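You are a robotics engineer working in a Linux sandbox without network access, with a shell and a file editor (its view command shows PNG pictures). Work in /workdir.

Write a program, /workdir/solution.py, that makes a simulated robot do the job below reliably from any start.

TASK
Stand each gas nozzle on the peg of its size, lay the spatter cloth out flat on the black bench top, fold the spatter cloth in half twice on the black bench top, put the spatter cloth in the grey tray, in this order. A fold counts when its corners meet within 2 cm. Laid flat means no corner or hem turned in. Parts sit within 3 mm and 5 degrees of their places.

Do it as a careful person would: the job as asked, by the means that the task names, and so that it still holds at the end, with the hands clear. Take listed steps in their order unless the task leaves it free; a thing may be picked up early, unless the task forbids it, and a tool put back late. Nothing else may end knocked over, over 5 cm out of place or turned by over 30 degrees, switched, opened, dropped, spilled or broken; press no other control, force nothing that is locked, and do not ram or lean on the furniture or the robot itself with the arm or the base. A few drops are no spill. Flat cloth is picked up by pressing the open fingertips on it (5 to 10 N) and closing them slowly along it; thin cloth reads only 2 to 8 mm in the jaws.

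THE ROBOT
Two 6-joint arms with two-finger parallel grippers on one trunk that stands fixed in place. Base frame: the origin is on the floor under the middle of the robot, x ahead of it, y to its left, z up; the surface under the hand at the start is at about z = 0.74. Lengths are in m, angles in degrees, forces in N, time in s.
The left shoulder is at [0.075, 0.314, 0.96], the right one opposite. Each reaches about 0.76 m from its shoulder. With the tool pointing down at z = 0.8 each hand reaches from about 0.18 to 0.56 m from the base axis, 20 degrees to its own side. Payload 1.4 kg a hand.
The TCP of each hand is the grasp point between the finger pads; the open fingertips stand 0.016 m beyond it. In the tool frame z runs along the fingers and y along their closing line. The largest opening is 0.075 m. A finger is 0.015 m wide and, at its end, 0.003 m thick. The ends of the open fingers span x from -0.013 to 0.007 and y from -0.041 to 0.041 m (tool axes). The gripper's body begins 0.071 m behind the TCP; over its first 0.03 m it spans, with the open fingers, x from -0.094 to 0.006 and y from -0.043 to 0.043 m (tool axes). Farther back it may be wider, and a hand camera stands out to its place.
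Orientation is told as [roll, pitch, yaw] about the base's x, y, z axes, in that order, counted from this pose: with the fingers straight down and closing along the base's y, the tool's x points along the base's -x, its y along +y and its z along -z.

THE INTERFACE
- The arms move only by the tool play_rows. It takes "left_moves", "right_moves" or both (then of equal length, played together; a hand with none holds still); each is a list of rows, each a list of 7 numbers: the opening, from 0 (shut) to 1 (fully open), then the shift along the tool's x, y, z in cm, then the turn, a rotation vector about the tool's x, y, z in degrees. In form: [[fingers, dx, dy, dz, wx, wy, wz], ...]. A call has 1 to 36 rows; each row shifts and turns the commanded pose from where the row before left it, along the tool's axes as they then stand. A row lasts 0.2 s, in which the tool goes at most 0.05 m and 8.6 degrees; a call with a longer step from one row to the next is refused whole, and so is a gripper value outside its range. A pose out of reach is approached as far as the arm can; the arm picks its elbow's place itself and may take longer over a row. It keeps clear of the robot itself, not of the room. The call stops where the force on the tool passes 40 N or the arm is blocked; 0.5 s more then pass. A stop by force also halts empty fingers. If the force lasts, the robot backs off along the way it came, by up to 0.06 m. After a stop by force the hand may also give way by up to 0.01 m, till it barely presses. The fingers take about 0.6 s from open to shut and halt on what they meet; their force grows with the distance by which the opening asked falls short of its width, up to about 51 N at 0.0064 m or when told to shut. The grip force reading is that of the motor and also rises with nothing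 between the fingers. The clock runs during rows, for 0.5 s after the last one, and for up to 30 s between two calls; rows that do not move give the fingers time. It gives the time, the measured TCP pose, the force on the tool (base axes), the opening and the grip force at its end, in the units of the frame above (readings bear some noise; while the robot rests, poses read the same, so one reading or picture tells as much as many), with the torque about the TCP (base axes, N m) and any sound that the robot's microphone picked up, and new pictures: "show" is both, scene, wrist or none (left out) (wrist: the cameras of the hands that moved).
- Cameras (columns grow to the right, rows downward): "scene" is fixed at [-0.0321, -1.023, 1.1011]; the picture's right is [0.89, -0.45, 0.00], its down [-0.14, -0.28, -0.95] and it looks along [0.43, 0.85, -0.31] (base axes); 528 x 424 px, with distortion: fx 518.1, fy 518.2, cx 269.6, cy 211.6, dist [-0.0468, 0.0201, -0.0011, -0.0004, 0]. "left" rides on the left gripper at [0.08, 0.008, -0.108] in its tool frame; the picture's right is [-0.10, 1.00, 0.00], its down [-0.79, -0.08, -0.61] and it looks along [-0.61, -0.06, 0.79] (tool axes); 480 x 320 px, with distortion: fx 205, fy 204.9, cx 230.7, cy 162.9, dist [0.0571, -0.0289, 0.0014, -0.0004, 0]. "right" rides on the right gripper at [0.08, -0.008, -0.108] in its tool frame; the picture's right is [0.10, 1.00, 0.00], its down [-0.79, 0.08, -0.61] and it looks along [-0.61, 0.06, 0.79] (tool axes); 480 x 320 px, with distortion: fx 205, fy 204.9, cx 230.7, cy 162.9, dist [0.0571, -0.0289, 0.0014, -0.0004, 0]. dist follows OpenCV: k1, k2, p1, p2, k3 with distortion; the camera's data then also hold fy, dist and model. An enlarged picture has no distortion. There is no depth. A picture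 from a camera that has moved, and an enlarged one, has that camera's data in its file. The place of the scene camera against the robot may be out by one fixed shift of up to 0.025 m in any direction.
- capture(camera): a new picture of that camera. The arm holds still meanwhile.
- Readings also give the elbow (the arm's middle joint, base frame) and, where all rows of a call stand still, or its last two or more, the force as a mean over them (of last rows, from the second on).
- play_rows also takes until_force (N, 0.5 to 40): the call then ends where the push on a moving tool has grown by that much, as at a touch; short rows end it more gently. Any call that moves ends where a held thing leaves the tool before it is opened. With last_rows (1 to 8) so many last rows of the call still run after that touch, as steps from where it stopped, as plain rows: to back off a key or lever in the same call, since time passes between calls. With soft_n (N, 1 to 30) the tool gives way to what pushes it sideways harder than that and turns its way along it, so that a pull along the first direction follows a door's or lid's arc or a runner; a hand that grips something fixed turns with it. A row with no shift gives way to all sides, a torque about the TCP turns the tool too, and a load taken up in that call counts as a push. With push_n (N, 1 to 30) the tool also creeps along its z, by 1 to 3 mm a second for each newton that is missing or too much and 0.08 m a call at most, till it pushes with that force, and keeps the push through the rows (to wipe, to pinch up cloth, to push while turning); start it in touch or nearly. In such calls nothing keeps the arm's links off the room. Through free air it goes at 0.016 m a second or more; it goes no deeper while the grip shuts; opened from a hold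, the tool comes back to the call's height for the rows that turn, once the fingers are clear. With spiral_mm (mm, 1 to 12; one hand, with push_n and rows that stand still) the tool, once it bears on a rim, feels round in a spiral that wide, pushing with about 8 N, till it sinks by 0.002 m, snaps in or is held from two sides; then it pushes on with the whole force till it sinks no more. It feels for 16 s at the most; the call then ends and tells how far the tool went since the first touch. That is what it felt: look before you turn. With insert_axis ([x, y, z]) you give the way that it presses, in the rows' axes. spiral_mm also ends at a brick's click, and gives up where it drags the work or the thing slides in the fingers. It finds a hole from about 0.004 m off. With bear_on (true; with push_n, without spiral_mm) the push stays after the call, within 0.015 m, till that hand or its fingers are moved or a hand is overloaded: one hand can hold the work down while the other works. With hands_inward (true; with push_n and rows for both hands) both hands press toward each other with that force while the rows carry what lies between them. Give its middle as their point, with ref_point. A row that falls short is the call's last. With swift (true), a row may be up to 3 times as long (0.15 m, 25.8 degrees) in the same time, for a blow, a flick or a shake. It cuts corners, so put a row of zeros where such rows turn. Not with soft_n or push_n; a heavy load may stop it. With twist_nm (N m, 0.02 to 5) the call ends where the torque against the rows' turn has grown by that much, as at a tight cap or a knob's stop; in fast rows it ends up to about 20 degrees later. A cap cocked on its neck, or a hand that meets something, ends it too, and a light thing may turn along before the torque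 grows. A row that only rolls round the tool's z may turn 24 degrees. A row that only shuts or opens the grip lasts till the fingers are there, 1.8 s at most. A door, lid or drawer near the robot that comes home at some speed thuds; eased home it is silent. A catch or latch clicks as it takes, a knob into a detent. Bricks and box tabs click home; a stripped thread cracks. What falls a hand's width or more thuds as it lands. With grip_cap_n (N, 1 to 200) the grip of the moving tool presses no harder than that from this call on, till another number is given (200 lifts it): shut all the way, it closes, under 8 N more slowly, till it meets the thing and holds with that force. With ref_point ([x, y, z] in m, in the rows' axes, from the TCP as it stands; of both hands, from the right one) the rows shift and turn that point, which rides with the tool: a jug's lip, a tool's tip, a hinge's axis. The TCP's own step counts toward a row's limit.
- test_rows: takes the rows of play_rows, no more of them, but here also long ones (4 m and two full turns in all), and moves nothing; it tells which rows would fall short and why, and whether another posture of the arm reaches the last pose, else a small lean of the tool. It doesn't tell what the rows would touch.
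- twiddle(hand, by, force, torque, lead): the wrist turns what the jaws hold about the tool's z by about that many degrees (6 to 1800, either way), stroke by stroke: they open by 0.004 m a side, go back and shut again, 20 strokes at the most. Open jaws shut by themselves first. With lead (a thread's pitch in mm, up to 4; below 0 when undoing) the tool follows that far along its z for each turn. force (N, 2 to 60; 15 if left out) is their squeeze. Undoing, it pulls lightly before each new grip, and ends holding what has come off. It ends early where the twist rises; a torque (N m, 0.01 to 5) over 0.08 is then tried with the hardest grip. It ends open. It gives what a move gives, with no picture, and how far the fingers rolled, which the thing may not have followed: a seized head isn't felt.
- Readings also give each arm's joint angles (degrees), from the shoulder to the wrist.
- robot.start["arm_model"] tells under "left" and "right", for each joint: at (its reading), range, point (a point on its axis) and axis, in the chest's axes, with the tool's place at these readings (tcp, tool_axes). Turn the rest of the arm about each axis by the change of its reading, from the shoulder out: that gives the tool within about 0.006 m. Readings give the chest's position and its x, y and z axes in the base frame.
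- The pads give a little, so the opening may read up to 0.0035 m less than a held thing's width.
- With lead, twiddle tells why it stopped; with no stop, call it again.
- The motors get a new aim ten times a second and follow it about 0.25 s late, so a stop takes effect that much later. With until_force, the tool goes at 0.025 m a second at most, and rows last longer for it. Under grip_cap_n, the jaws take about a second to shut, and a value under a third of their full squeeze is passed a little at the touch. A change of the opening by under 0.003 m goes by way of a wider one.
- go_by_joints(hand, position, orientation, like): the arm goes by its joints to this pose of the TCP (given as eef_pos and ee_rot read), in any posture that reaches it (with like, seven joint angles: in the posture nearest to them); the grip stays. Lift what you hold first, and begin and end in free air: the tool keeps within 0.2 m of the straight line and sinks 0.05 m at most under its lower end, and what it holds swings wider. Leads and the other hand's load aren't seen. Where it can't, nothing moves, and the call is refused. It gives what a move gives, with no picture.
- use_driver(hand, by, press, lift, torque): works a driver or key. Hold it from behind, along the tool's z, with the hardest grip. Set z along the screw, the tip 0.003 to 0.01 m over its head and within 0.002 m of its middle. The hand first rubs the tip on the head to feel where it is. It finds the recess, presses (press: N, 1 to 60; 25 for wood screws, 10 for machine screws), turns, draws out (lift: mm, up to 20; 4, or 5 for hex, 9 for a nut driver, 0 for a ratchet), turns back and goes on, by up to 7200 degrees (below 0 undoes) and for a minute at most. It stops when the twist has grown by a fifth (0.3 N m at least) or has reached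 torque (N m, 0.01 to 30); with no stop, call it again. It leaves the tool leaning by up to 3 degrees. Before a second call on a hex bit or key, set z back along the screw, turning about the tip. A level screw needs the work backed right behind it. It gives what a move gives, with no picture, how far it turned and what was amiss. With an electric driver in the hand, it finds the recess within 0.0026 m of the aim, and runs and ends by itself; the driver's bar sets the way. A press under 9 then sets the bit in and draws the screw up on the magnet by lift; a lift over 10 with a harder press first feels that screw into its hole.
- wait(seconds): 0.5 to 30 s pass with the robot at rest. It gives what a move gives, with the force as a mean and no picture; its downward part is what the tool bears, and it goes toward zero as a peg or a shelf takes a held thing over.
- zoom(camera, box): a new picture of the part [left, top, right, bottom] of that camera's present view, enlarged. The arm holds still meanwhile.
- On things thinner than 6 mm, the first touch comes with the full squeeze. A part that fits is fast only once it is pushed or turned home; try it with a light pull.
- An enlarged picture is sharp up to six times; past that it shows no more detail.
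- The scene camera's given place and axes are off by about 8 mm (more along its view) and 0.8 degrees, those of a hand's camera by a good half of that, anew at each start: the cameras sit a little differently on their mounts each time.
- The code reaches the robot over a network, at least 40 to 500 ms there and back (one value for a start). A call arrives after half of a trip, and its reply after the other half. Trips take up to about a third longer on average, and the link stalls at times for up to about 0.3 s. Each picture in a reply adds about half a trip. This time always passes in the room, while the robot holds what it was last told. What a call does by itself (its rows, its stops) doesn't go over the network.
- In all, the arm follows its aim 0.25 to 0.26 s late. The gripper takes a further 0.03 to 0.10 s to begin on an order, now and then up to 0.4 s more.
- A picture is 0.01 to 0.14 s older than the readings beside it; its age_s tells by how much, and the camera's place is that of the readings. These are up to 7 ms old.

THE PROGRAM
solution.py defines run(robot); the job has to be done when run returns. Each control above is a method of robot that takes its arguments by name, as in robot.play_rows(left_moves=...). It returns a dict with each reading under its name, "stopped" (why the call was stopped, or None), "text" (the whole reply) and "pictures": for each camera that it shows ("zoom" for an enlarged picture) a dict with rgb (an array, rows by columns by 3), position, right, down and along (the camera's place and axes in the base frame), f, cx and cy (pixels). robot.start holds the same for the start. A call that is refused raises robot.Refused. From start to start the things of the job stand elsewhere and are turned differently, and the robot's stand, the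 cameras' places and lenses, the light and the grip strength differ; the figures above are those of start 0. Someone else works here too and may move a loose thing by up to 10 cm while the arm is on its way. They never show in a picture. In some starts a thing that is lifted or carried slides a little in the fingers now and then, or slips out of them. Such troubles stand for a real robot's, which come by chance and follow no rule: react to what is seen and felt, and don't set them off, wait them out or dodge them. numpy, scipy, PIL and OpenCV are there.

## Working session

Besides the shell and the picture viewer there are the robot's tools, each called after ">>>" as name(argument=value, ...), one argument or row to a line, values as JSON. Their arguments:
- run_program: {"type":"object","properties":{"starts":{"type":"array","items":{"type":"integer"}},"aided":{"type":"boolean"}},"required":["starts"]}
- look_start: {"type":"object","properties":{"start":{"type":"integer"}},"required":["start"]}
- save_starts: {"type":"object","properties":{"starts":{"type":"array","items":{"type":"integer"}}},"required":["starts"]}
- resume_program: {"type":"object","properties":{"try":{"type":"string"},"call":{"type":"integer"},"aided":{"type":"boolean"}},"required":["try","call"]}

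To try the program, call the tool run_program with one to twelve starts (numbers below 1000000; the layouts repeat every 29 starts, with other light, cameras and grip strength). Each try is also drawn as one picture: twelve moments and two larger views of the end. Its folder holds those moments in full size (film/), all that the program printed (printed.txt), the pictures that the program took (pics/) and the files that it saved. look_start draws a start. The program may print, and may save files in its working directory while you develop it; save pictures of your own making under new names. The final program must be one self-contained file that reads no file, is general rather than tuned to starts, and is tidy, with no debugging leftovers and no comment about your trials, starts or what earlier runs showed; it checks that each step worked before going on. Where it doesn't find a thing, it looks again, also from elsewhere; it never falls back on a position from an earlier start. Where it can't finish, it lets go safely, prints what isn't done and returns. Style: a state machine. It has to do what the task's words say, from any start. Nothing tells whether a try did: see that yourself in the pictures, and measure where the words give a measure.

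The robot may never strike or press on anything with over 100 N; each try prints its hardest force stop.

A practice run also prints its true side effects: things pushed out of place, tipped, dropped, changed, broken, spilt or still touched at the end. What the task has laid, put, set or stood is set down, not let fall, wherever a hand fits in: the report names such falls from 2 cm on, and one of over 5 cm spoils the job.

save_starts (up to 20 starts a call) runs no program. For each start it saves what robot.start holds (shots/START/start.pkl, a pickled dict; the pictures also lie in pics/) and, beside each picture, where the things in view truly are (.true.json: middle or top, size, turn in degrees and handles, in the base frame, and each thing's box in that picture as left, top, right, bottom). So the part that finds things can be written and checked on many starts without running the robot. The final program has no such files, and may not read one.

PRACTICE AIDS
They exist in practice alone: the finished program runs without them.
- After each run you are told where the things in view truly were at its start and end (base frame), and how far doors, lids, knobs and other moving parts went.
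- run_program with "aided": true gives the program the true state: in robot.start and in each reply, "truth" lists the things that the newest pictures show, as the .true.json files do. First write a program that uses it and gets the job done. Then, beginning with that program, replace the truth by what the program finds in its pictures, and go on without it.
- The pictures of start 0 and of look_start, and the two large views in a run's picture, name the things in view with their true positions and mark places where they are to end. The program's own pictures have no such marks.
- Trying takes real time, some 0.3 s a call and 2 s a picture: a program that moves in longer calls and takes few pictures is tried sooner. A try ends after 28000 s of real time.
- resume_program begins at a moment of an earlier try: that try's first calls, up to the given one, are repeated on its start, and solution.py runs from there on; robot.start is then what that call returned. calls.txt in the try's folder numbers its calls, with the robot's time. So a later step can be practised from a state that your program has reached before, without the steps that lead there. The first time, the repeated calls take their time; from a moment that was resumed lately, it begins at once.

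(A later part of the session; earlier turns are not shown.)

View /workdir/view/a.png

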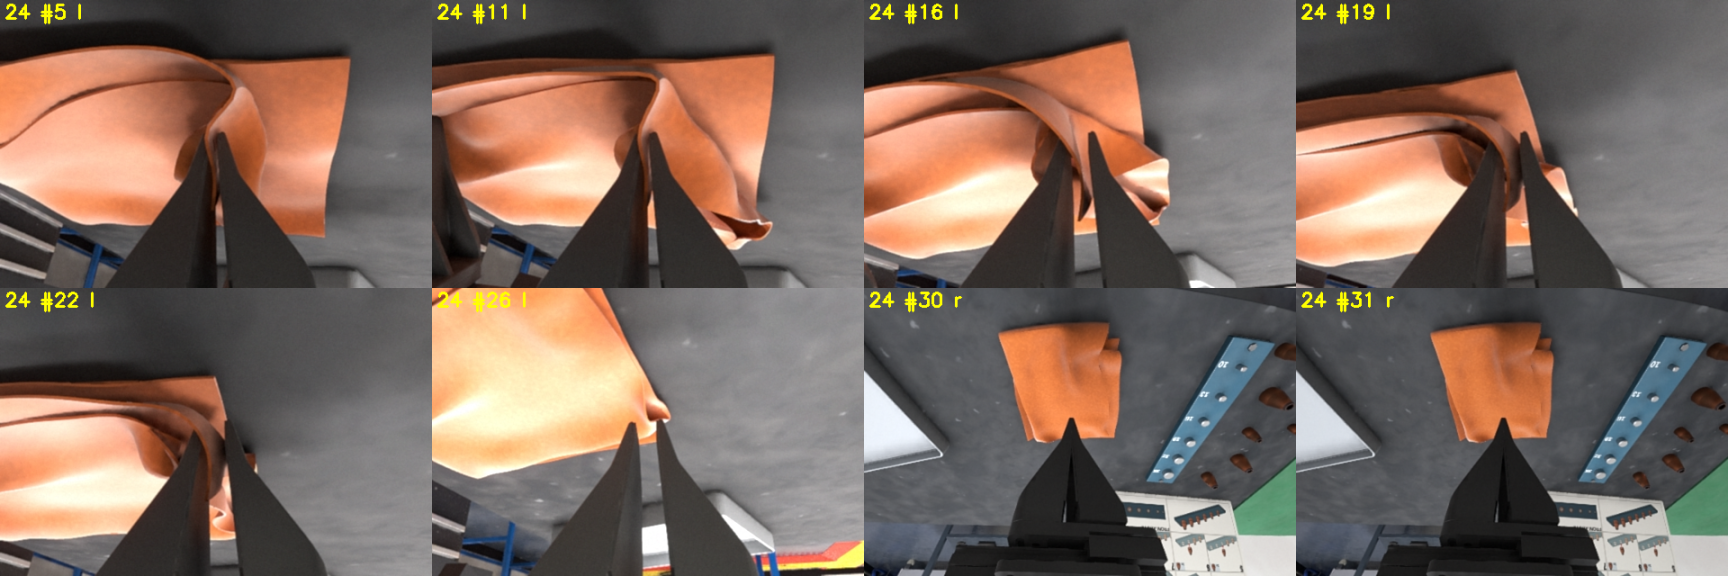

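```bash
cd /workdir; wc -l src/*.py dev/y1[34].py dev/ycl.py dev/ylib.py dev/hook.py dev/y4.py; cat src/10_head.py src/30_arm.py src/40_hands.py
```

```text
   107 src/10_head.py
   384 src/20_vision.py
   218 src/25_cloth.py
   343 src/30_arm.py
   142 src/40_hands.py
    73 src/50_survey.py
   198 src/60_nozzles.py
   377 src/70_cloth.py
    51 dev/y13.py
    23 dev/y14.py
    50 dev/ycl.py
    79 dev/ylib.py
    52 dev/hook.py
    67 dev/y4.py
  2164 total
"""Stand the gas nozzles on their pegs, lay the spatter cloth flat, fold it twice
and put it in the grey tray.

Everything is found with the hand cameras. The bolted peg strip serves as the
target that tells how far each hand really lies from its readings. The job is a
state machine (class Job); each state checks its result and names the next one.
"""
import copy

import cv2
import numpy as np
from scipy.ndimage import map_coordinates
from scipy.spatial.transform import Rotation

BENCH = 0.74
STAND = (0.165, 0.85)  # the front edge of the robot's own table: x, z
UP = np.array([0.0, 0.0, 1.0])
FULL_OPENING = 0.075
TIP = 0.016  # how far the fingertips stand beyond the TCP

PLATE = np.array([0.351, 0.0727, 0.011])  # length, width, thickness of the peg strip
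PEG_HEIGHT = 0.015
SIZES = (10, 13, 16, 19, 22, 25)
PEG_X = {size: (i - 2.5) * 0.053 - 0.0028 for i, size in enumerate(SIZES)}

LONG, SHORT = 0.44, 0.35  # the sides of the cloth
TRAY_SIDE, TRAY_HEIGHT = 0.28, 0.035


class Trouble(Exception):
    """A step did not work; the state machine decides what to try next."""


# ---------------------------------------------------------------- geometry

def turn(vector):
    return cv2.Rodrigues(np.asarray(vector, float))[0]


def turn_vector(matrix):
    return Rotation.from_matrix(matrix).as_rotvec()


def from_angles(roll, pitch, yaw):
    matrix = Rotation.from_euler('xyz', [roll, pitch, yaw], degrees=True).as_matrix()
    return matrix @ np.diag([-1.0, 1.0, -1.0])


def pointing(yaw, tilt=0.0):
    """Tool axes with a level closing line and the fingers tilted forward."""
    return from_angles(0.0, -tilt, yaw)


def length(vector):
    return float(np.linalg.norm(vector))


def unit(vector):
    return np.asarray(vector, float) / (length(vector) + 1e-12)


def at(point, z):
    return np.array([point[0], point[1], z], float)


def heading(vector):
    return float(np.degrees(np.arctan2(vector[1], vector[0])))


def direction(degrees):
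    return np.array([np.cos(np.radians(degrees)), np.sin(np.radians(degrees))])


def across(vector):
    return np.array([-vector[1], vector[0]])


def wrapped(degrees, period=360.0):
    return (degrees + period / 2) % period - period / 2


def ring(radius, z, x=0.0, count=32):
    angles = np.linspace(0, 2 * np.pi, count, endpoint=False)
    return np.c_[x + radius * np.cos(angles), radius * np.sin(angles), np.full(count, z)]


def rectangle(middle, yaw, along, wide):
    """Its corners, anticlockwise from the left one at the back end."""
    ahead, left = direction(yaw) * along / 2, across(direction(yaw)) * wide / 2
    return np.asarray(middle[:2]) + np.array([left - ahead, -left - ahead, ahead - left, ahead + left])


def round_trip(corners, count=30):
    """Points all along the sides of a polygon."""
    return np.linspace(corners, np.roll(corners, -1, axis=0), count, endpoint=False).reshape(-1, 2)


def mirrored(point, origin, way):
    offset = point - origin
    return origin + 2 * (offset @ way) * way - offset


def lever(offset):
    """Maps a small shift and turn about a point to one about a point at this offset."""
    matrix = np.eye(6)
    matrix[:3, 3:] = np.cross(np.eye(3), offset).T
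    return matrix


# ---------------------------------------------------------------- arms

class Chain:
    """The kinematics of one arm."""

    def __init__(self, model, chest):
        self.moving = [k for k, axis in enumerate(model['axis']) if length(axis) > 0.5]
        self.rest = np.radians(model['at'])[self.moving]
        self.low, self.high = np.radians(model['range'])[self.moving].T
        self.points = np.array(model['point'])[self.moving] + chest
        self.axes = np.array([unit(model['axis'][k]) for k in self.moving])
        self.tcp = np.array(model['tcp']) + chest
        self.tool = Rotation.from_matrix(np.array(model['tool_axes']).T).as_matrix()
        self.shoulder = self.points[0]

    def forward(self, joints):
        R, t, axes, points = np.eye(3), np.zeros(3), [], []
        for axis, point, angle in zip(self.axes, self.points, joints - self.rest):
            axes.append(R @ axis)
            points.append(R @ point + t)
            step = turn(axis * angle)
            R, t = R @ step, t + R @ (point - step @ point)
        p = R @ self.tcp + t
        return p, R @ self.tool, np.vstack([np.cross(axes, p - np.array(points)).T, np.array(axes).T])

    def solve(self, p, R):
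        """Joint angles for this pose and whether they reach it."""
        azimuth = heading(p - self.shoulder)
        swing = np.radians([azimuth, azimuth - heading(np.cross(R[:, 1], UP))])
        joints = np.radians([0.0, 30.0, 90.0, 50.0, 90.0, 0.0])
        joints[0] = swing[0] * self.axes[0, 2]
        joints[5] = swing[1] * self.axes[0, 2]
        previous = np.inf
        for count in range(25):
            now, axes, jacobian = self.forward(joints)
            error = np.r_[p - now, 0.2 * cv2.Rodrigues(R @ axes.T)[0].ravel()]
            if length(error) < 5e-4 or (count > 5 and length(error) > 0.97 * previous):
                break
            previous = length(error)
            jacobian[3:] *= 0.2
            step = np.linalg.solve(jacobian.T @ jacobian + 2e-5 * np.eye(6), jacobian.T @ error)
            joints = np.clip(joints + step * min(1.0, 0.5 / np.abs(step).max()), self.low, self.high)
        return joints, length(error) < 5e-4


def tips_at(place, height, R):
    """The TCP pose that puts the fingertips this high over a place on the bench."""
    return at(place, BENCH + height) - R[:, 2] * TIP, R


def clear_of_stand(eye, place):
    """Whether the robot's stand leaves the view of this place on the bench free."""
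    share = (STAND[1] - BENCH) / max(eye[2] - BENCH, 0.01)
    return place[0] + (eye[0] - place[0]) * share > STAND[0]


def rolling_axis(R):
    """The level axis about which a turn raises one fingertip against the other."""
    return unit(np.cross(R[:, 1], UP))


def row_count(shift, swing, step):
    return int(max(1, np.ceil(length(shift) / step), np.ceil(np.degrees(length(swing)) / 7.5)))


class Arm:
    """One arm with its camera. Poses are the true ones, as far as they are known."""

    SIGMA = np.r_[[0.02] * 6, [0.004] * 3, [0.025] * 3, [0.001] * 3, [0.012] * 3]
    STIFFNESS = np.array([80.0, 80.0, 80.0, 10.0, 10.0, 10.0])  # of the joints, N m per radian

    def __init__(self, link, name):
        start = link.robot.start
        self.link, self.name = link, name
        self.side = 1 if name == 'left' else -1
        self.chain = Chain(link.model[name], np.array(start['chest position']))
        self.grip = min(1.0, self.width / FULL_OPENING)
        self.offsets = np.zeros(len(self.SIGMA))  # of the joints, in base axes, in tool axes
        self.shift = np.zeros(3)  # of the fingers against the camera
        self.roll = 0.0  # at which both fingertips last bore alike
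        p, R = self.reading()
        self.lens = View(link.picture(name))
        self.mount_p, self.mount_R = R.T @ (self.lens.p - p), R.T @ self.lens.R

    def value(self, key):
        return self.link.reading[f'{self.name}_{key}']

    @property
    def width(self):
        return self.value('gripper_width')

    def reading(self):
        return np.array(self.value('eef_pos')), from_angles(*self.value('ee_rot'))

    def joints(self):
        return np.radians(self.value('joint angles'))[self.chain.moving]

    def error_basis(self, joints):
        _, R, jacobian = self.chain.forward(joints)
        return np.hstack([jacobian, np.eye(6), np.kron(np.eye(2), R)])

    def pose(self):
        p, R = self.reading()
        error = self.error_basis(self.joints()) @ self.offsets
        return p + error[:3], turn(error[3:]) @ R

    def as_read(self, p, R):
        error = self.error_basis(self.chain.solve(p, R)[0]) @ self.offsets
        return p - error[:3], turn(-error[3:]) @ R

    def reaches(self, p, R):
        """Whether the pose lies in reach with some room to every limit."""
        chain = self.chain
        joints, solved = chain.solve(np.asarray(p, float), R)
        if solved:
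            joints, solved = chain.solve(*self.as_read(p, R))
        room = np.minimum(joints - chain.low, chain.high - joints).min()
        return solved and room > np.radians(4) and joints[2] > np.radians(36)

    def tips(self):
        p, R = self.pose()
        return p + R[:, 2] * TIP

    def camera(self):
        p, R = self.pose()
        return p + R @ (self.mount_p - self.shift)

    def yielding(self, force):
        """The change of the command that makes the tool press down where it stands."""
        jacobian = self.chain.forward(self.joints())[2]
        return -force * (jacobian / self.STIFFNESS) @ jacobian[2]

    def tip_moment(self):
        """The torque that tells which fingertip bears more."""
        R = self.pose()[1]
        moment = np.array(self.value('moment')) - np.cross(R[:, 2] * TIP, self.value('ft_force'))
        return float(moment @ rolling_axis(R))

    def rows(self, path, step=0.04, counts=None):
        """Rows through the poses (p, R, grip) of a path; counts fixes the rows of each leg."""
        rows, (p, R) = [], self.reading()
        for leg, (goal_p, goal_R, grip) in enumerate(path):
            goal_p, goal_R = self.as_read(np.asarray(goal_p, float), goal_R)
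            swing = turn_vector(R.T @ goal_R)
            number = counts[leg] if counts else row_count(goal_p - p, swing, step)
            for k in range(number):
                shift = (R @ turn(swing * k / number)).T @ (goal_p - p) * 100 / number
                rows.append([grip, *shift, *np.degrees(swing / number)])
            p, R = goal_p, goal_R
        return rows

    def play(self, rows, **options):
        return self.link.play({self: rows}, **options)

    def move(self, p, R=None, grip=None, step=0.04, within=0.012, tries=3):
        """Goes straight to a pose, and on until it is there; tells whether it got there."""
        R = self.pose()[1] if R is None else R
        grip = self.grip if grip is None else grip
        for _ in range(tries):
            self.play(self.rows([(p, R, grip)], step))
            now_p, now_R = self.pose()
            if length(now_p - p) < within and length(turn_vector(now_R.T @ R)) < 0.02 + 3 * within:
                return True
        return False

    def travel(self, p, R, grip=None, height=0.87):
        """Goes to a pose in free air, by way of a safe height."""
        grip = self.grip if grip is None else grip
        now_p, now_R = self.pose()
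        path = []
        if now_p[2] < height - 0.015:
            path.append((at(now_p, height), now_R, self.grip))
        if now_p[0] < 0.27 and abs(now_p[1]) < 0.3 and length((p - now_p)[:2]) > 0.1:
            path.append(([0.29, now_p[1], max(height, now_p[2])], now_R, self.grip))
        start_yaw, end_yaw = (heading(np.cross(axes[:, 1], UP)) for axes in (now_R, R))
        if abs(start_yaw - end_yaw) > 120:
            middle = at((now_p + p) / 2, max(height, (now_p[2] + p[2]) / 2))
            path.append((middle, pointing((start_yaw + end_yaw) / 2, 10), grip))
        if p[2] < height - 0.015:
            path.append((at(p, height), R, grip))
        self.play(self.rows(path + [(p, R, grip)], 0.045))
        return length(self.pose()[0] - p) < 0.012 or self.move(p, R, grip, tries=2)

    def set_grip(self, opening, **options):
        return self.play([[opening / FULL_OPENING, 0, 0, 0, 0, 0, 0]], **options)

    def park(self):
        place = at(self.chain.shoulder + [0.17, 0.15 * self.side, 0], 0.96)
        if length(self.pose()[0] - place) > 0.03:
            self.travel(place, pointing(25 * self.side), 1.0, height=0.9)

    def leaning(self, p, R, lean):
        """The axes R leant away from the shoulder, which lengthens the reach."""
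        outward = unit(at(p - self.chain.shoulder, 0))
        return turn(np.cross(outward, UP) * np.radians(lean)) @ R

    def viewpoint(self, target, distance, yaw, lowest=0.86):
        """A pose in reach from which the camera sees the target above the fingers."""
        sight = self.mount_p + self.mount_R @ unit([0.0, -0.42, 1.0]) * distance
        options = [(lean, off) for lean in (0, 8, 16, 24, 32, 40, 48, -10)
                   for off in (0, 15, -15, 30, -30, 50, -50)]
        for lean, off in sorted(options, key=lambda o: abs(o[0]) + 0.6 * abs(o[1])):
            R = self.leaning(target, pointing(yaw + off), lean)
            p = target - R @ sight
            p = at(p, max(p[2], lowest))
            if self.reaches(p, R):
                return p, R
        return None

    def look_at(self, target, distance, yaw):
        pose = self.viewpoint(target, distance, yaw)
        if pose is None:
            return None
        self.travel(*pose, grip=1.0)
        return self.look()

    def tilt_for(self, place, height, yaw, least=0):
        """The least forward tilt with which the fingertips reach this high over the place."""
        for tilt in range(least, 81, 5):
            if self.reaches(*tips_at(place, height, pointing(yaw, tilt))):
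                return tilt
        raise Trouble(f'the {self.name} hand does not reach the cloth')

    def tilted(self, place, yaw, least=0):
        """The least tilted axes with a level closing line for work at a place on the bench."""
        return pointing(yaw, max(self.tilt_for(place, height, yaw, least) for height in (0.0, 0.08)))

    def stretched(self, place, height, R):
        """The pose with the fingertips over the place, leant as far as the reach asks."""
        for lean in range(0, 81, 4):
            pose = tips_at(place, height, self.leaning(at(place, 0), R, lean))
            if self.reaches(*pose):
                return pose
        raise Trouble(f'the {self.name} hand does not reach far enough')

    def look_from(self, p, yaw, grip=1.0):
        self.travel(*self.stretched(p, p[2] - BENCH - TIP, pointing(yaw)), grip=grip)
        return self.look()

    def look(self, around=None, margin=0.0):
        """A picture, enlarged to the given points if there are any."""
        box = None
        if around is not None:
            lens = copy.copy(self.lens)
            lens.p, lens.R = self.camera(), self.pose()[1] @ self.mount_R
            pixels = np.clip(lens.pixels(around), 0, lens.size)
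            pad = 2 * margin * lens.f / max(0.08, lens.local(around)[:, 2].mean())
            size = lens.size * np.clip(((np.ptp(pixels, axis=0) + pad) / lens.size).max(), 0.2, 0.9)
            corner = np.clip((pixels.min(0) + pixels.max(0) - size) / 2, 0, lens.size - size)
            box = [int(value) for value in (*corner, *(corner + size))]
        view = View(self.link.picture(self.name, box))
        view.read_R = view.R @ self.mount_R.T
        view.read_p = view.p - view.read_R @ self.mount_p
        view.arm, view.basis, view.opening = self, self.error_basis(self.joints()), self.width
        return self.placed(view)

    def placed(self, view):
        """The view with its camera where it is now believed to have been."""
        error = view.basis @ self.offsets
        view.tool_p, view.tool_R = view.read_p + error[:3], turn(error[3:]) @ view.read_R
        view.p = view.tool_p + view.tool_R @ (self.mount_p - self.shift)
        view.R = view.tool_R @ self.mount_R
        view.hidden = np.zeros_like(view.hidden)
        for body in gripper_bodies(view.opening):
            view.hide(body @ view.tool_R.T + view.tool_p)
        return view

    def find_fingers(self, views):
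        """Measures how the camera sits on its mount from views with the fingers open."""
        light = np.mean([view.light for view in views], axis=0)
        shift, share = finger_shift(views[0], light, self.mount_R.T, -self.mount_R.T @ self.mount_p,
                                    views[0].opening)
        if share > 0.6:
            self.shift = shift
        return share > 0.6


class Link:
    """The calls to the robot and its latest readings."""

    def __init__(self, robot):
        self.robot, self.reading = robot, robot.start
        self.model = robot.start['arm_model']

    def picture(self, camera, box=None):
        if box is None:
            return self.robot.capture(camera=camera)['pictures'][camera]
        return self.robot.zoom(camera=camera, box=box)['pictures']['zoom']

    def play(self, moves, **options):
        """Plays the rows of one or both arms; tells why they were stopped, if they were."""
        for first in range(0, len(next(iter(moves.values()))), 36):
            part = {arm: [[float(value) for value in row] for row in rows[first:first + 36]]
                    for arm, rows in moves.items()}
            self.reading = self.robot.play_rows(
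                **{f'{arm.name}_moves': rows for arm, rows in part.items()}, **options)
            for arm, rows in part.items():
                arm.grip = rows[-1][0]
            if self.reading['stopped']:
                return self.reading['stopped']
        return None

    def wait(self, seconds):
        self.reading = self.robot.wait(seconds=seconds)


class Calibration:
    """Estimates the strip's place and both arms' offsets from all views of the strip."""

    LOOSENESS = np.diag(np.r_[[0.0012] * 3, [0.004] * 3] ** 2)

    def __init__(self, arms, strip):
        self.arms, self.first, self.strip = arms, strip, strip
        self.equations = []

    def add(self, view, fit):
        self.add_all([(view, fit)])

    def add_all(self, sightings):
        """Takes in fits of the strip to views that their arms have just placed."""
        self.equations += [self.equation(view, fit) for view, fit in sightings]
        sigma = np.r_[Arm.SIGMA, Arm.SIGMA, 0.05, 0.05, 0.2]
        matrix = np.diag(sigma ** -2) + sum(a.T @ w @ a for a, w, _ in self.equations)
        state = np.linalg.solve(matrix, sum(a.T @ w @ b for a, w, b in self.equations))
        for arm, offsets in zip(self.arms, state[:-3].reshape(2, -1)):
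            arm.offsets = offsets
        self.strip = Strip(*(self.first.pose + state[-3:]))

    def equation(self, view, fit):
        arm, count = view.arm, len(Arm.SIGMA)
        to_tool = lever(view.tool_p - view.p)
        from_tool = np.linalg.inv(to_tool)
        information = from_tool.T @ fit.information @ from_tool
        information = np.linalg.solve(np.eye(6) + information @ self.LOOSENESS, information)
        sliding = lever(view.tool_p - self.strip.p)[:, [0, 1, 5]]
        row = np.zeros((6, 2 * count + 3))
        row[:, count * self.arms.index(arm):][:, :count] = view.basis
        row[:, -3:] = -sliding
        seen = (to_tool @ fit.x + view.basis @ arm.offsets
                - sliding @ (self.strip.pose - self.first.pose))
        return row, information, seen


# ---------------------------------------------------------------- handling cloth

STILL = [0.0] * 6


class Hands:
    """One or two arms that move in step."""

    def __init__(self, *arms):
        self.arms, self.link = arms, arms[0].link

    def follow(self, legs, grip, step=0.03, **options):
        """Goes through legs of one pose for each arm."""
        counts, last = [], [arm.pose() for arm in self.arms]
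        for leg in legs:
            counts.append(max(row_count(np.subtract(p, p0), turn_vector(R0.T @ R), step)
                              for (p0, R0), (p, R) in zip(last, leg)))
            last = leg
        return self.link.play({arm: arm.rows([(*leg[k], grip) for leg in legs], counts=counts)
                               for k, arm in enumerate(self.arms)}, **options)

    def go(self, legs, grip, step=0.03):
        """Like follow, but makes sure that the hands get there."""
        for _ in range(3):
            stopped = self.follow(legs, grip, step)
            if stopped:
                raise Trouble(f'a move was stopped: {stopped}')
            gaps = [length(arm.pose()[0] - p) for arm, (p, _) in zip(self.arms, legs[-1])]
            if max(gaps) < 0.025:
                return
            legs = legs[-1:]
        raise Trouble('the hands do not get to their places')

    def hover(self, goals, height, opening):
        """Brings the fingertips over (place, axes), by way of a safe height."""
        ends = [tips_at(place, height, R) for place, R in goals]
        poses, legs = [arm.pose() for arm in self.arms], []
        if max(length((p - end)[:2]) for (p, _), (end, _) in zip(poses, ends)) > 0.06:
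            legs.append([(at(p, max(p[2], 0.86)), R) for p, R in poses])
            legs.append([([max(end[0], 0.3), end[1] + 0.02 * arm.side, 0.87], R)
                         for arm, (end, R) in zip(self.arms, ends)])
        self.go(legs + [ends], opening / FULL_OPENING, 0.045)

    def nudge(self, changes, grip, count):
        """Rows that shift and turn each arm's command by a small change (base axes)."""
        moves = {}
        for arm, change in zip(self.arms, changes):
            R = arm.reading()[1]
            moves[arm] = [[grip, *(R.T @ change[:3] * 100 / count),
                           *np.degrees(R.T @ change[3:] / count)]] * count
        return moves

    def play(self, *parts):
        return self.link.play({arm: sum((part[arm] for part in parts), []) for arm in self.arms})

    def grips(self, values):
        return {arm: [[value, *STILL] for value in values] for arm in self.arms}

    def press(self, goals, opening, force, top):
        """Sets the open fingertips down at (place, axes) so that both bear alike."""
        grip = opening / FULL_OPENING
        slopes = [R[2, 1] for _, R in goals]
        goals = [(place, turn(rolling_axis(R) * arm.roll) @ R)
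                 for arm, (place, R) in zip(self.arms, goals)]
        for height, step in ((0.04, 0.03), (0.012, 0.015), (0.012, 0.015)):
            self.follow([[tips_at(place, top + height, R) for place, R in goals]], grip, step)
        gaps = [np.r_[tips_at(place, top, R)[0] - arm.pose()[0], turn_vector(R @ arm.pose()[1].T)]
                for arm, (place, R) in zip(self.arms, goals)]
        presses = [arm.yielding(force) for arm in self.arms]
        self.play(self.nudge(gaps, grip, 4), self.nudge(presses, grip, 6), self.grips([grip] * 2))
        rolls = [0.0] * len(self.arms)
        for _ in range(7):
            changes = []
            for k, arm in enumerate(self.arms):
                lack, lean = force - arm.value('ft_force')[2], arm.tip_moment()
                uneven = abs(lean) > 0.25 * force * opening and lack < force / 2
                if uneven and rolls[k] is not None:
                    turned = rolls[k] * lean < 0
                    roll = -rolls[k] / 2 if turned else rolls[k] or np.sign(lean) * 0.011
                    rolls[k] = roll if abs(roll) > 0.004 else None
                else:
                    roll = 0.0
                changes.append(arm.yielding(np.clip(lack, -6, 6) * (abs(lack) > 2))
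                               + np.r_[0, 0, 0, rolling_axis(arm.pose()[1]) * roll])
            if not np.any(changes):
                break
            self.play(self.nudge(changes, grip, 2), self.grips([grip]))
        for arm, slope in zip(self.arms, slopes):
            arm.roll = float(np.clip(arm.pose()[1][2, 1] - slope, -0.035, 0.035))
        return presses

    def pinch(self, goals, opening, force=8.0, top=0.002, draws=None):
        """Presses the open fingertips on the cloth and shuts them slowly along it.

        A hand with a draw moves that way as it shuts, so that one fingertip stands still.
        """
        presses = self.press(goals, opening, force, top)
        draws = draws or [np.zeros(2)] * len(self.arms)
        for _ in range(3):
            count = int(max(arm.width for arm in self.arms) / 0.0045) + 1
            closing = self.nudge([np.r_[draw * arm.width / 2, 0, 0, 0, 0]
                                  for arm, draw in zip(self.arms, draws)], 0.0, count)
            for arm, rows in closing.items():
                grips = np.linspace(min(1.0, arm.width / FULL_OPENING), 0, count + 1)[1:]
                closing[arm] = [[grip, *row[1:]] for grip, row in zip(grips, rows)]
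            if not self.play(closing, self.grips([0.0] * 2)):
                break
            again = self.nudge(presses, 0.0, 4)
            self.play({arm: [[arm.width / FULL_OPENING, *row[1:]] for row in rows]
                       for arm, rows in again.items()})
        self.play(self.nudge([-press for press in presses], 0.0, 3))

    def let_go(self, opening=0.04, rise=0.08):
        grip = opening / FULL_OPENING
        self.play(self.grips([grip * share for share in (0.25, 0.5, 0.75, 1, 1)]))
        self.rise(rise, grip)

    def rise(self, height, grip):
        self.follow([[(p + UP * height, R) for p, R in (arm.pose() for arm in self.arms)]], grip, 0.02)

    def set_down(self, top, force):
        """Rows that bring the fingertips down on the cloth to bear with this force."""
        return self.nudge([np.r_[0, 0, BENCH + top - arm.tips()[2], 0, 0, 0] + arm.yielding(force)
                           for arm in self.arms], 0.0, 5)

    def slide(self, legs, top, force=4.0):
        """Presses the shut fingertips on the cloth and takes it through legs of (place, axes)."""
        self.hover(legs[0], 0.06, 0.0)
        for _ in range(2):
            self.follow([[tips_at(place, top + 0.012, R) for place, R in legs[0]]], 0.0, 0.015)
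        self.play(self.set_down(top, force), self.grips([0.0] * 2))
        for leg in legs[1:]:
            lacks = [np.clip(force - arm.value('ft_force')[2], -4, 3) for arm in self.arms]
            goals = [tips_at(place, arm.tips()[2] - BENCH, R) for arm, (place, R) in zip(self.arms, leg)]
            extra = [arm.yielding(0.7 * lack) for arm, lack in zip(self.arms, lacks)]
            self.follow([[(p + more[:3], turn(more[3:]) @ R)
                          for (p, R), more in zip(goals, extra)]], 0.0, 0.012)
        self.play(self.nudge([np.r_[0, 0, 0.005, 0, 0, 0] - arm.yielding(force)
                              for arm in self.arms], 0.0, 3))
        self.rise(0.09, 0.0)
```

```bash
cd /workdir; cat src/70_cloth.py
```

```text
# ---------------------------------------------------------------- working the cloth

class Pinch:
    """How a corner is taken: the jaws' opening and where they are set against its hems."""

    def __init__(self, opening, along, inward, layers=1):
        self.opening, self.along, self.inward, self.layers = opening, along, inward, layers
        self.top = 0.0015 * layers

    def place(self, corner):
        return corner.inside(self.along, self.inward)

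    def goal(self, arm, corner):
        """Both fingertips on the cloth, closing along the first hem."""
        place = self.place(corner)
        return place, arm.tilted(place, wrapped(heading(corner.ways[0]) + 90, 180))

    def find(self, view, guess):
        return guess.on_outline(cloth_edges(view, BENCH + self.top), 0.05)

    def holds(self, arm):
        return arm.width > 0.0009


class FlapPinch(Pinch):
    """For a corner that lies on top of other cloth."""

    def find(self, view, guess):
        return guess.on_cloth(view)


class EdgePinch:
    """One fingertip on the bench and one on the layers, closing across their edge."""

    def __init__(self, opening, bite, layers):
        self.opening, self.bite, self.layers = opening, bite, layers
        self.top = 0.0006 * layers

    def goal(self, edge, R):
        inward = edge.ways[1]
        slope = 2 * self.top / self.opening * np.sign(R[:2, 1] @ inward)
        return edge.inside(0, self.bite - self.opening / 2), turn(rolling_axis(R) * slope) @ R

    def holds(self, arm):
        return arm.width > 0.0016 * self.layers - 0.0012


class Fold:
    """How the cloth is taken for a fold that halves this length."""

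    def __init__(self, length, layers, opening, inward, lead, tilt):
        self.length, self.layers, self.opening = length, layers, opening
        self.inward, self.lead, self.tilt = inward, lead, tilt
        self.top, self.force, self.end_tilt = 0.0015 * layers, 8.0, 25
        self.aside, self.peek = (-0.02, 0.04) if layers == 1 else (0.04, 0.08)


class ClothWork:
    """Lays the cloth flat, folds it and puts it in the tray."""

    HEM = Pinch(0.045, 0.033, 0.013)
    FLAP = FlapPinch(0.045, 0.031, 0.011, layers=2)
    FIRST_FOLD = Fold(SHORT, 1, 0.045, (0.02, 0.02), 0.004, 0)
    SECOND_FOLD = Fold(LONG, 2, 0.075, (0.024, 0.013), 0.006, 25)
    LAYING = [(0.12, 0.99), (0.32, 0.88), (0.56, 0.65), (0.8, 0.28), (1.0, 0.0)]
    PACKET = EdgePinch(0.052, 0.035, layers=4)

    def __init__(self, left, right, room):
        self.left, self.right, self.room = left, right, room
        self.arms = (left, right)
        self.hands = Hands(left, right)
        self.near = max(0.225, room.strip.point(-PLATE[0] / 2)[0] - 0.007)
        self.middle = room.strip.p[1] - 0.275

    # ---- looking

    def look(self, arm, around=None, margin=0.0):
        view = arm.look(around, margin)
        view.hide(self.room.strip.space())
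        return view

    def find_tray(self):
        for x, y, yaw in ((0.08, -0.28, -80), (0.0, -0.42, 0), (0.1, -0.1, -80), (0.15, -0.5, -20)):
            view = self.right.look_from([self.near + x, self.middle + y, 1.01], yaw, 0.0)
            self.room.add(view)
            tray = Tray(view)
            if tray.found:
                self.room.tray = tray
                return
        raise Trouble('the tray is not to be seen')

    def overview(self):
        """The cloth's outline as the left camera sees it."""
        self.right.park()
        views = []
        for x, y, yaw in ((0.03, 0.0, 0), (0.12, 0.1, -25), (0.1, -0.08, 20), (0.05, 0.25, -60)):
            self.left.look_from([self.near + x, max(self.middle, -0.06) + y, 0.99], yaw, 0.0)
            views.append(self.look(self.left))
            self.room.add(views[-1])
            outline = Outline(views)
            if outline.found and outline.whole:
                break
        if not outline.found:
            raise Trouble('the cloth is not to be seen')
        return outline

    def find_corner(self, arm, guess, pinch):
        """The corner as seen from where the hand is, else from the sides."""
        for yaw in (None, -70 * arm.side, 0, 70 * arm.side):
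            if yaw is None and not clear_of_stand(arm.camera(), guess.p - [0.02, 0]):
                continue
            if yaw is not None:
                place = [max(guess.p[0], 0.27), guess.p[1] + 0.02 * np.sign(yaw)]
                arm.travel(*arm.stretched(place, 0.11, pointing(yaw)), height=0.86)
            corner = pinch.find(self.look(arm, [at(guess.p, BENCH)], 0.09), guess)
            if corner is not None:
                return corner
        raise Trouble('a corner of the cloth is not where it was')

    # ---- taking hold

    def take(self, corners, pinch):
        """Pinches the cloth at a corner for each arm named; gives the corners as they lay."""
        corners = dict(corners)
        todo = list(corners)
        for attempt in range(3):
            hands = Hands(*todo)
            hands.hover([pinch.goal(arm, corners[arm]) for arm in todo], 0.075, pinch.opening)
            for arm in todo:
                corners[arm] = self.find_corner(arm, corners[arm], pinch)
            hands.pinch([pinch.goal(arm, corners[arm]) for arm in todo], pinch.opening,
                        8.0 + attempt, pinch.top)
            todo = [arm for arm in todo if not pinch.holds(arm)]
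            if not todo:
                return corners
            Hands(*todo).let_go(pinch.opening, 0.04)
        raise Trouble('the fingers get no hold on the cloth')

    def carry(self, hands, legs, step=0.025):
        hands.go(legs, 0.0, step)
        if min(arm.width for arm in hands.arms) < 0.0004:
            raise Trouble('the cloth has slipped out')

    def abreast(self, places, height, axes):
        """Poses with the fingertips over two places, both tilted forward as far as reach asks."""
        for tilt in range(0, 91, 5):
            forward = turn([0, -np.radians(tilt), 0])
            poses = [tips_at(place, height, forward @ R) for place, R in zip(places, axes)]
            if all(arm.reaches(*pose) for arm, pose in zip(self.arms, poses)):
                return poses
        raise Trouble('the hands do not reach far enough')

    # ---- laying flat

    def choose_place(self):
        """Picks the place for the flat cloth that leaves the most room round it."""
        clearance = self.room.clearances()

        def worth(y):
            sides = round_trip(rectangle((self.near + SHORT / 2 - 0.015, y), 0, SHORT - 0.03, LONG))
            return min(clearance(sides).min(), 0.04) - 0.05 * abs(y)

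        self.middle = max(self.room.strip.p[1] - np.arange(0.24, 0.34, 0.004), key=worth)

    def take_turned_hem(self, outline):
        """Takes the free corner and the flap that the other end of its long hem forms."""
        found = outline.long_hem()
        if found is None:
            raise Trouble('the cloth shows no corner')
        free, flap = found
        flap = Corner(flap.p, flap.ways[::-1])
        first, second = self.arms if flap.p[1] > free.p[1] else self.arms[::-1]
        self.take({first: flap}, self.FLAP)
        place, R = first.tips(), first.pose()[1]
        aside = first.stretched(free.inside(0.32, 0.08), 0.12, pointing(heading(rolling_axis(R)) / 2))
        self.carry(Hands(first), [[tips_at(place, 0.045, R)], [aside]], 0.02)
        self.take({second: free}, self.HEM)
        Hands(second).rise(0.06, 0.0)
        return 0.362, [0.035 * (arm is first) for arm in self.arms]

    def take_near_hem(self, outline):
        self.take(zip(self.arms, outline.corners()), self.HEM)
        return min(0.372, length(self.left.tips() - self.right.tips()) + 0.005), [0.0, 0.0]

    DRAPE = [(0.12, 0.2), (0.22, 0.34), (0.35, 0.34), (0.35, 0.3), (0.22, 0.16), (0.1, 0.05),
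             (0.013, 0.01)]

    def drape(self, span, leads):
        """Lifts the cloth by its near hem till it hangs, and lays it down toward the robot."""
        legs = [self.abreast([(self.near + x + lead * (height < 0.2), self.middle + arm.side * span / 2)
                              for arm, lead in zip(self.arms, leads)],
                             height, [pointing(0)] * 2) for x, height in self.DRAPE]
        self.carry(self.hands, legs[:3], 0.03)
        self.carry(self.hands, legs[3:], 0.02)
        self.hands.let_go(0.045, 0.07)

    def smooth(self):
        """Presses on both near corners and draws them apart, which undoes the pinches' ridges."""
        corners = []
        for arm in self.arms:
            guess = Corner(arm.tips()[:2] + [-0.012, 0.025 * arm.side],
                           [np.array([0.0, -arm.side]), np.array([1.0, 0.0])])
            corners.append(self.find_corner(arm, guess, self.HEM))
        starts = [corner.inside(0.013, 0.016) for corner in corners]
        pull = np.clip((LONG - length(corners[0].p - corners[1].p)) / 2, 0, 0.03) + 0.01
        way = unit(starts[0] - starts[1])
        self.hands.slide([[(start + share * (way * pull * arm.side - [0.008, 0]), pointing(0))
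                           for arm, start in zip(self.arms, starts)] for share in (0, 0.5, 1)],
                         0.0015, 3.0)

    def lay_flat(self, outline):
        self.choose_place()
        open_out = outline.area > 0.75 * LONG * SHORT
        self.drape(*(self.take_near_hem if open_out else self.take_turned_hem)(outline))

    @staticmethod
    def sides(corners):
        """The lengths of the near, right, far and left side."""
        return np.array([length(corners[k].p - corners[k - 3].p) for k in range(4)])

    def is_flat(self, outline):
        corners = outline.corners()
        return (np.all(self.sides(corners) > np.array([LONG, SHORT] * 2) - 0.014)
                and max(corner.blunt for corner in corners) < 0.009)

    # ---- folding

    @staticmethod
    def middle_of(first, second, side):
        """The middle of the edge between two corners; the cloth lies on this side of it."""
        way = unit(second.p - first.p)
        return Corner((first.p + second.p) / 2, [way, across(way) * side])

    @staticmethod
    def onto_edge(edge, edges):
        along, inward = ((edges - edge.p) @ np.array(edge.ways).T).T
        inward = inward[(np.abs(along) < 0.015) & (np.abs(inward) < 0.05)]
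        if len(inward) == 0:
            raise Trouble('an edge of the cloth is not where it was')
        return Corner(edge.inside(0, np.median(inward)), edge.ways)

    def measure_sides(self, corners, fold):
        """The two corners and the middle of each hand's side, as that hand sees them."""
        sides = {self.left: (corners[0], corners[3]), self.right: (corners[1], corners[2])}
        middles = [self.middle_of(*ends, -arm.side) for arm, ends in sides.items()]
        self.hands.hover([(edge.inside(0, -fold.aside), arm.tilted(edge.p, heading(edge.ways[1])))
                          for arm, edge in zip(self.arms, middles)], fold.length / 4.5, fold.opening)
        for k, (arm, ends) in enumerate(sides.items()):
            edges = cloth_edges(self.look(arm), BENCH + fold.top)
            sides[arm] = [end.on_outline(edges, 0.05, (0.012, 0.07)) or end for end in ends]
            middles[k] = self.onto_edge(self.middle_of(*sides[arm], -arm.side), edges)
        return sides, middles

    def imbalance(self, arm, ends, fold):
        """How much longer the near half of the held side is than the far half, or None."""
        edges, tips = cloth_edges(self.look(arm), BENCH + fold.top), arm.tips()[:2]
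        guesses = [Corner(end.p + unit(tips - end.p) * fold.opening * 0.7, end.ways) for end in ends]
        near, far = (guess.on_outline(edges, 0.05, (0.008, 0.05)) for guess in guesses)
        if near is None or far is None:
            return None
        return length(near.p - tips) - length(far.p - tips)

    def take_middles(self, corners, fold):
        """Pinches up a ridge at the middle of each side; gives the places."""
        sides, middles = self.measure_sides(corners, fold)
        places = [edge.inside(fold.lead, inward) for edge, inward in zip(middles, fold.inward)]
        yaws = [heading(edge.ways[1]) for edge in middles]
        goals = [(place, arm.tilted(place, yaw)) for arm, place, yaw in zip(self.arms, places, yaws)]
        if not fold.tilt:
            self.hands.hover(goals, 0.06, fold.opening)
            self.hands.pinch(goals, fold.opening, fold.force, fold.top)
            self.carry(self.hands, [[tips_at(place, fold.peek, R) for place, R in goals]], 0.015)
            self.note = [self.imbalance(arm, sides[arm], fold) for arm in self.arms]
            return places
        left, right = Hands(self.left), Hands(self.right)
        right.hover([(middles[1].inside(0, -0.05), pointing(yaws[1], 20))], 0.1, fold.opening)
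        left.hover(goals[:1], 0.06, fold.opening)
        left.pinch(goals[:1], fold.opening, fold.force, fold.top)
        self.carry(left, [[tips_at(places[0], 0.05, goals[0][1])]], 0.015)
        self.note = [self.imbalance(self.left, sides[self.left], fold)]
        self.carry(left, [[tips_at(places[0], 0.025, pointing(yaws[0], 40))]], 0.015)
        right.hover(goals[1:], 0.07, fold.opening)
        edge = self.onto_edge(middles[1], cloth_edges(self.look(self.right), BENCH + 0.008))
        self.note.append(length(edge.p - middles[1].p))
        places[1] = edge.inside(fold.lead, fold.inward[1])
        right.pinch([(places[1], goals[1][1])], fold.opening, fold.force, fold.top)
        return places

    def fold(self, corners, fold, end):
        """Lifts the cloth by the middles of two sides and lays it down toward the robot.

        The hands come down along an arc, so that both halves trail behind the crease.
        """
        places = self.take_middles(corners, fold)
        span = length(self.left.tips()[:2] - self.right.tips()[:2]) + 0.004
        hang = (fold.length - fold.opening) / 2 + 0.002
        axes = [pointing(heading(places[1] - places[0]) + half, fold.tilt) for half in (0, 180)]
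        self.carry(self.hands, [self.abreast(places, height, axes) for height in (0.07, hang + 0.03)], 0.02)

        def leg(share, height):
            tilt = turn([0, -np.radians(fold.end_tilt * share), 0])
            return self.abreast([end + [(hang + 0.09) * (1 - share), arm.side * span / 2]
                                 for arm in self.arms], height,
                                [tilt @ pointing(-90 * arm.side, fold.tilt) for arm in self.arms])

        self.carry(self.hands, [leg(0.0, hang + 0.03)], 0.02)
        self.carry(self.hands, [leg(share, 0.012 + (hang - 0.012) * rise)
                                for share, rise in self.LAYING], 0.015)
        self.hands.let_go(0.025)

    def fold_first(self, corners):
        self.fold(corners, self.FIRST_FOLD, np.array([max(0.28, self.near), self.middle]))

    def fold_second(self, corners):
        self.fold(corners, self.SECOND_FOLD,
                  np.array([max(0.27, self.near), min(self.middle + 0.06, 0.06)]))

    def turn_round(self, corners):
        """Turns the once folded cloth on the bench till its long side points ahead."""
        clearance = self.room.clearances()
        start = np.mean([corner.p for corner in corners], axis=0)
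        start_yaw = heading(corners[1].p + corners[2].p - corners[0].p - corners[3].p)

        def room(middle, yaw):
            return min(clearance(round_trip(rectangle(middle, yaw, LONG, SHORT / 2))).min(), 0.02)

        ends = [(np.array([self.near - 0.015, y]) + direction(yaw) * LONG / 2, yaw)
                for y in self.middle + np.arange(-0.2, 0.15, 0.01) for yaw in range(-20, 6, 5)]
        end, end_yaw = max(ends, key=lambda o: room(*o) - 3e-4 * abs(o[1]) - 0.03 * abs(o[0][1]))
        offsets = np.mgrid[-4:3, -4:9].reshape(2, -1).T * 0.01
        legs = []
        for share in np.linspace(0, 1, 7):
            middle, yaw = start + (end - start) * share, start_yaw + (end_yaw - start_yaw) * share
            if 0 < share < 1:
                middle = middle + max(offsets, key=lambda o: room(middle + o, yaw) - 0.3 * length(o))
            places = [middle - direction(yaw) * 0.125 * arm.side for arm in self.arms]
            axes = [arm.leaning(at(place, 0), pointing(yaw + 45 - 45 * arm.side), 20 * share)
                    for arm, place in zip(self.arms, places)]
            legs.append([(place, arm.stretched(place, 0.0, R)[1])
                         for arm, place, R in zip(self.arms, places, axes)])
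        self.hands.slide(legs, 0.003)

    # ---- into the tray

    def packet(self, place):
        """The folded cloth's outline as the right camera sees it."""
        self.left.park()
        self.right.look_from(at(place - [0.05, 0.03], 0.95), 0, 0.0)
        outline = Outline([self.look(self.right)], BENCH + 0.005)
        if not outline.found:
            raise Trouble('the cloth is not to be seen')
        return outline

    def put_in_tray(self, corners):
        """Draws the folded cloth by the middle of its right side low over the tray's rim."""
        arm, tray, pinch = self.right, self.room.tray, self.PACKET
        hands, edge = Hands(arm), self.middle_of(corners[1], corners[2], 1)
        for attempt in range(3):
            R = arm.tilted(edge.p, heading(edge.ways[0]))
            hands.hover([pinch.goal(edge, R)], 0.075, pinch.opening)
            view = self.look(arm, [at(edge.p, BENCH)], 0.07)
            edge = self.onto_edge(edge, cloth_edges(view, BENCH + 0.008))
            hands.pinch([pinch.goal(edge, R)], pinch.opening, 8.0 + attempt, pinch.top, [edge.ways[1]])
            if pinch.holds(arm):
                break
            hands.let_go(pinch.opening, 0.04)
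        else:
            raise Trouble('the fingers get no hold on the folded cloth')
        legs = [[tips_at(arm.tips(), 0.03, arm.pose()[1])]]
        legs += [[arm.stretched(tray.p + tray.way * far, height, pointing(tray.yaw))]
                 for far, height in ((-0.23, 0.05), (-0.15, 0.08), (0.03, 0.08), (0.085, 0.05),
                                     (0.085, 0.022))]
        self.carry(hands, legs[:4])
        self.carry(hands, legs[4:], 0.015)
        hands.let_go(0.03, 0.14)
```

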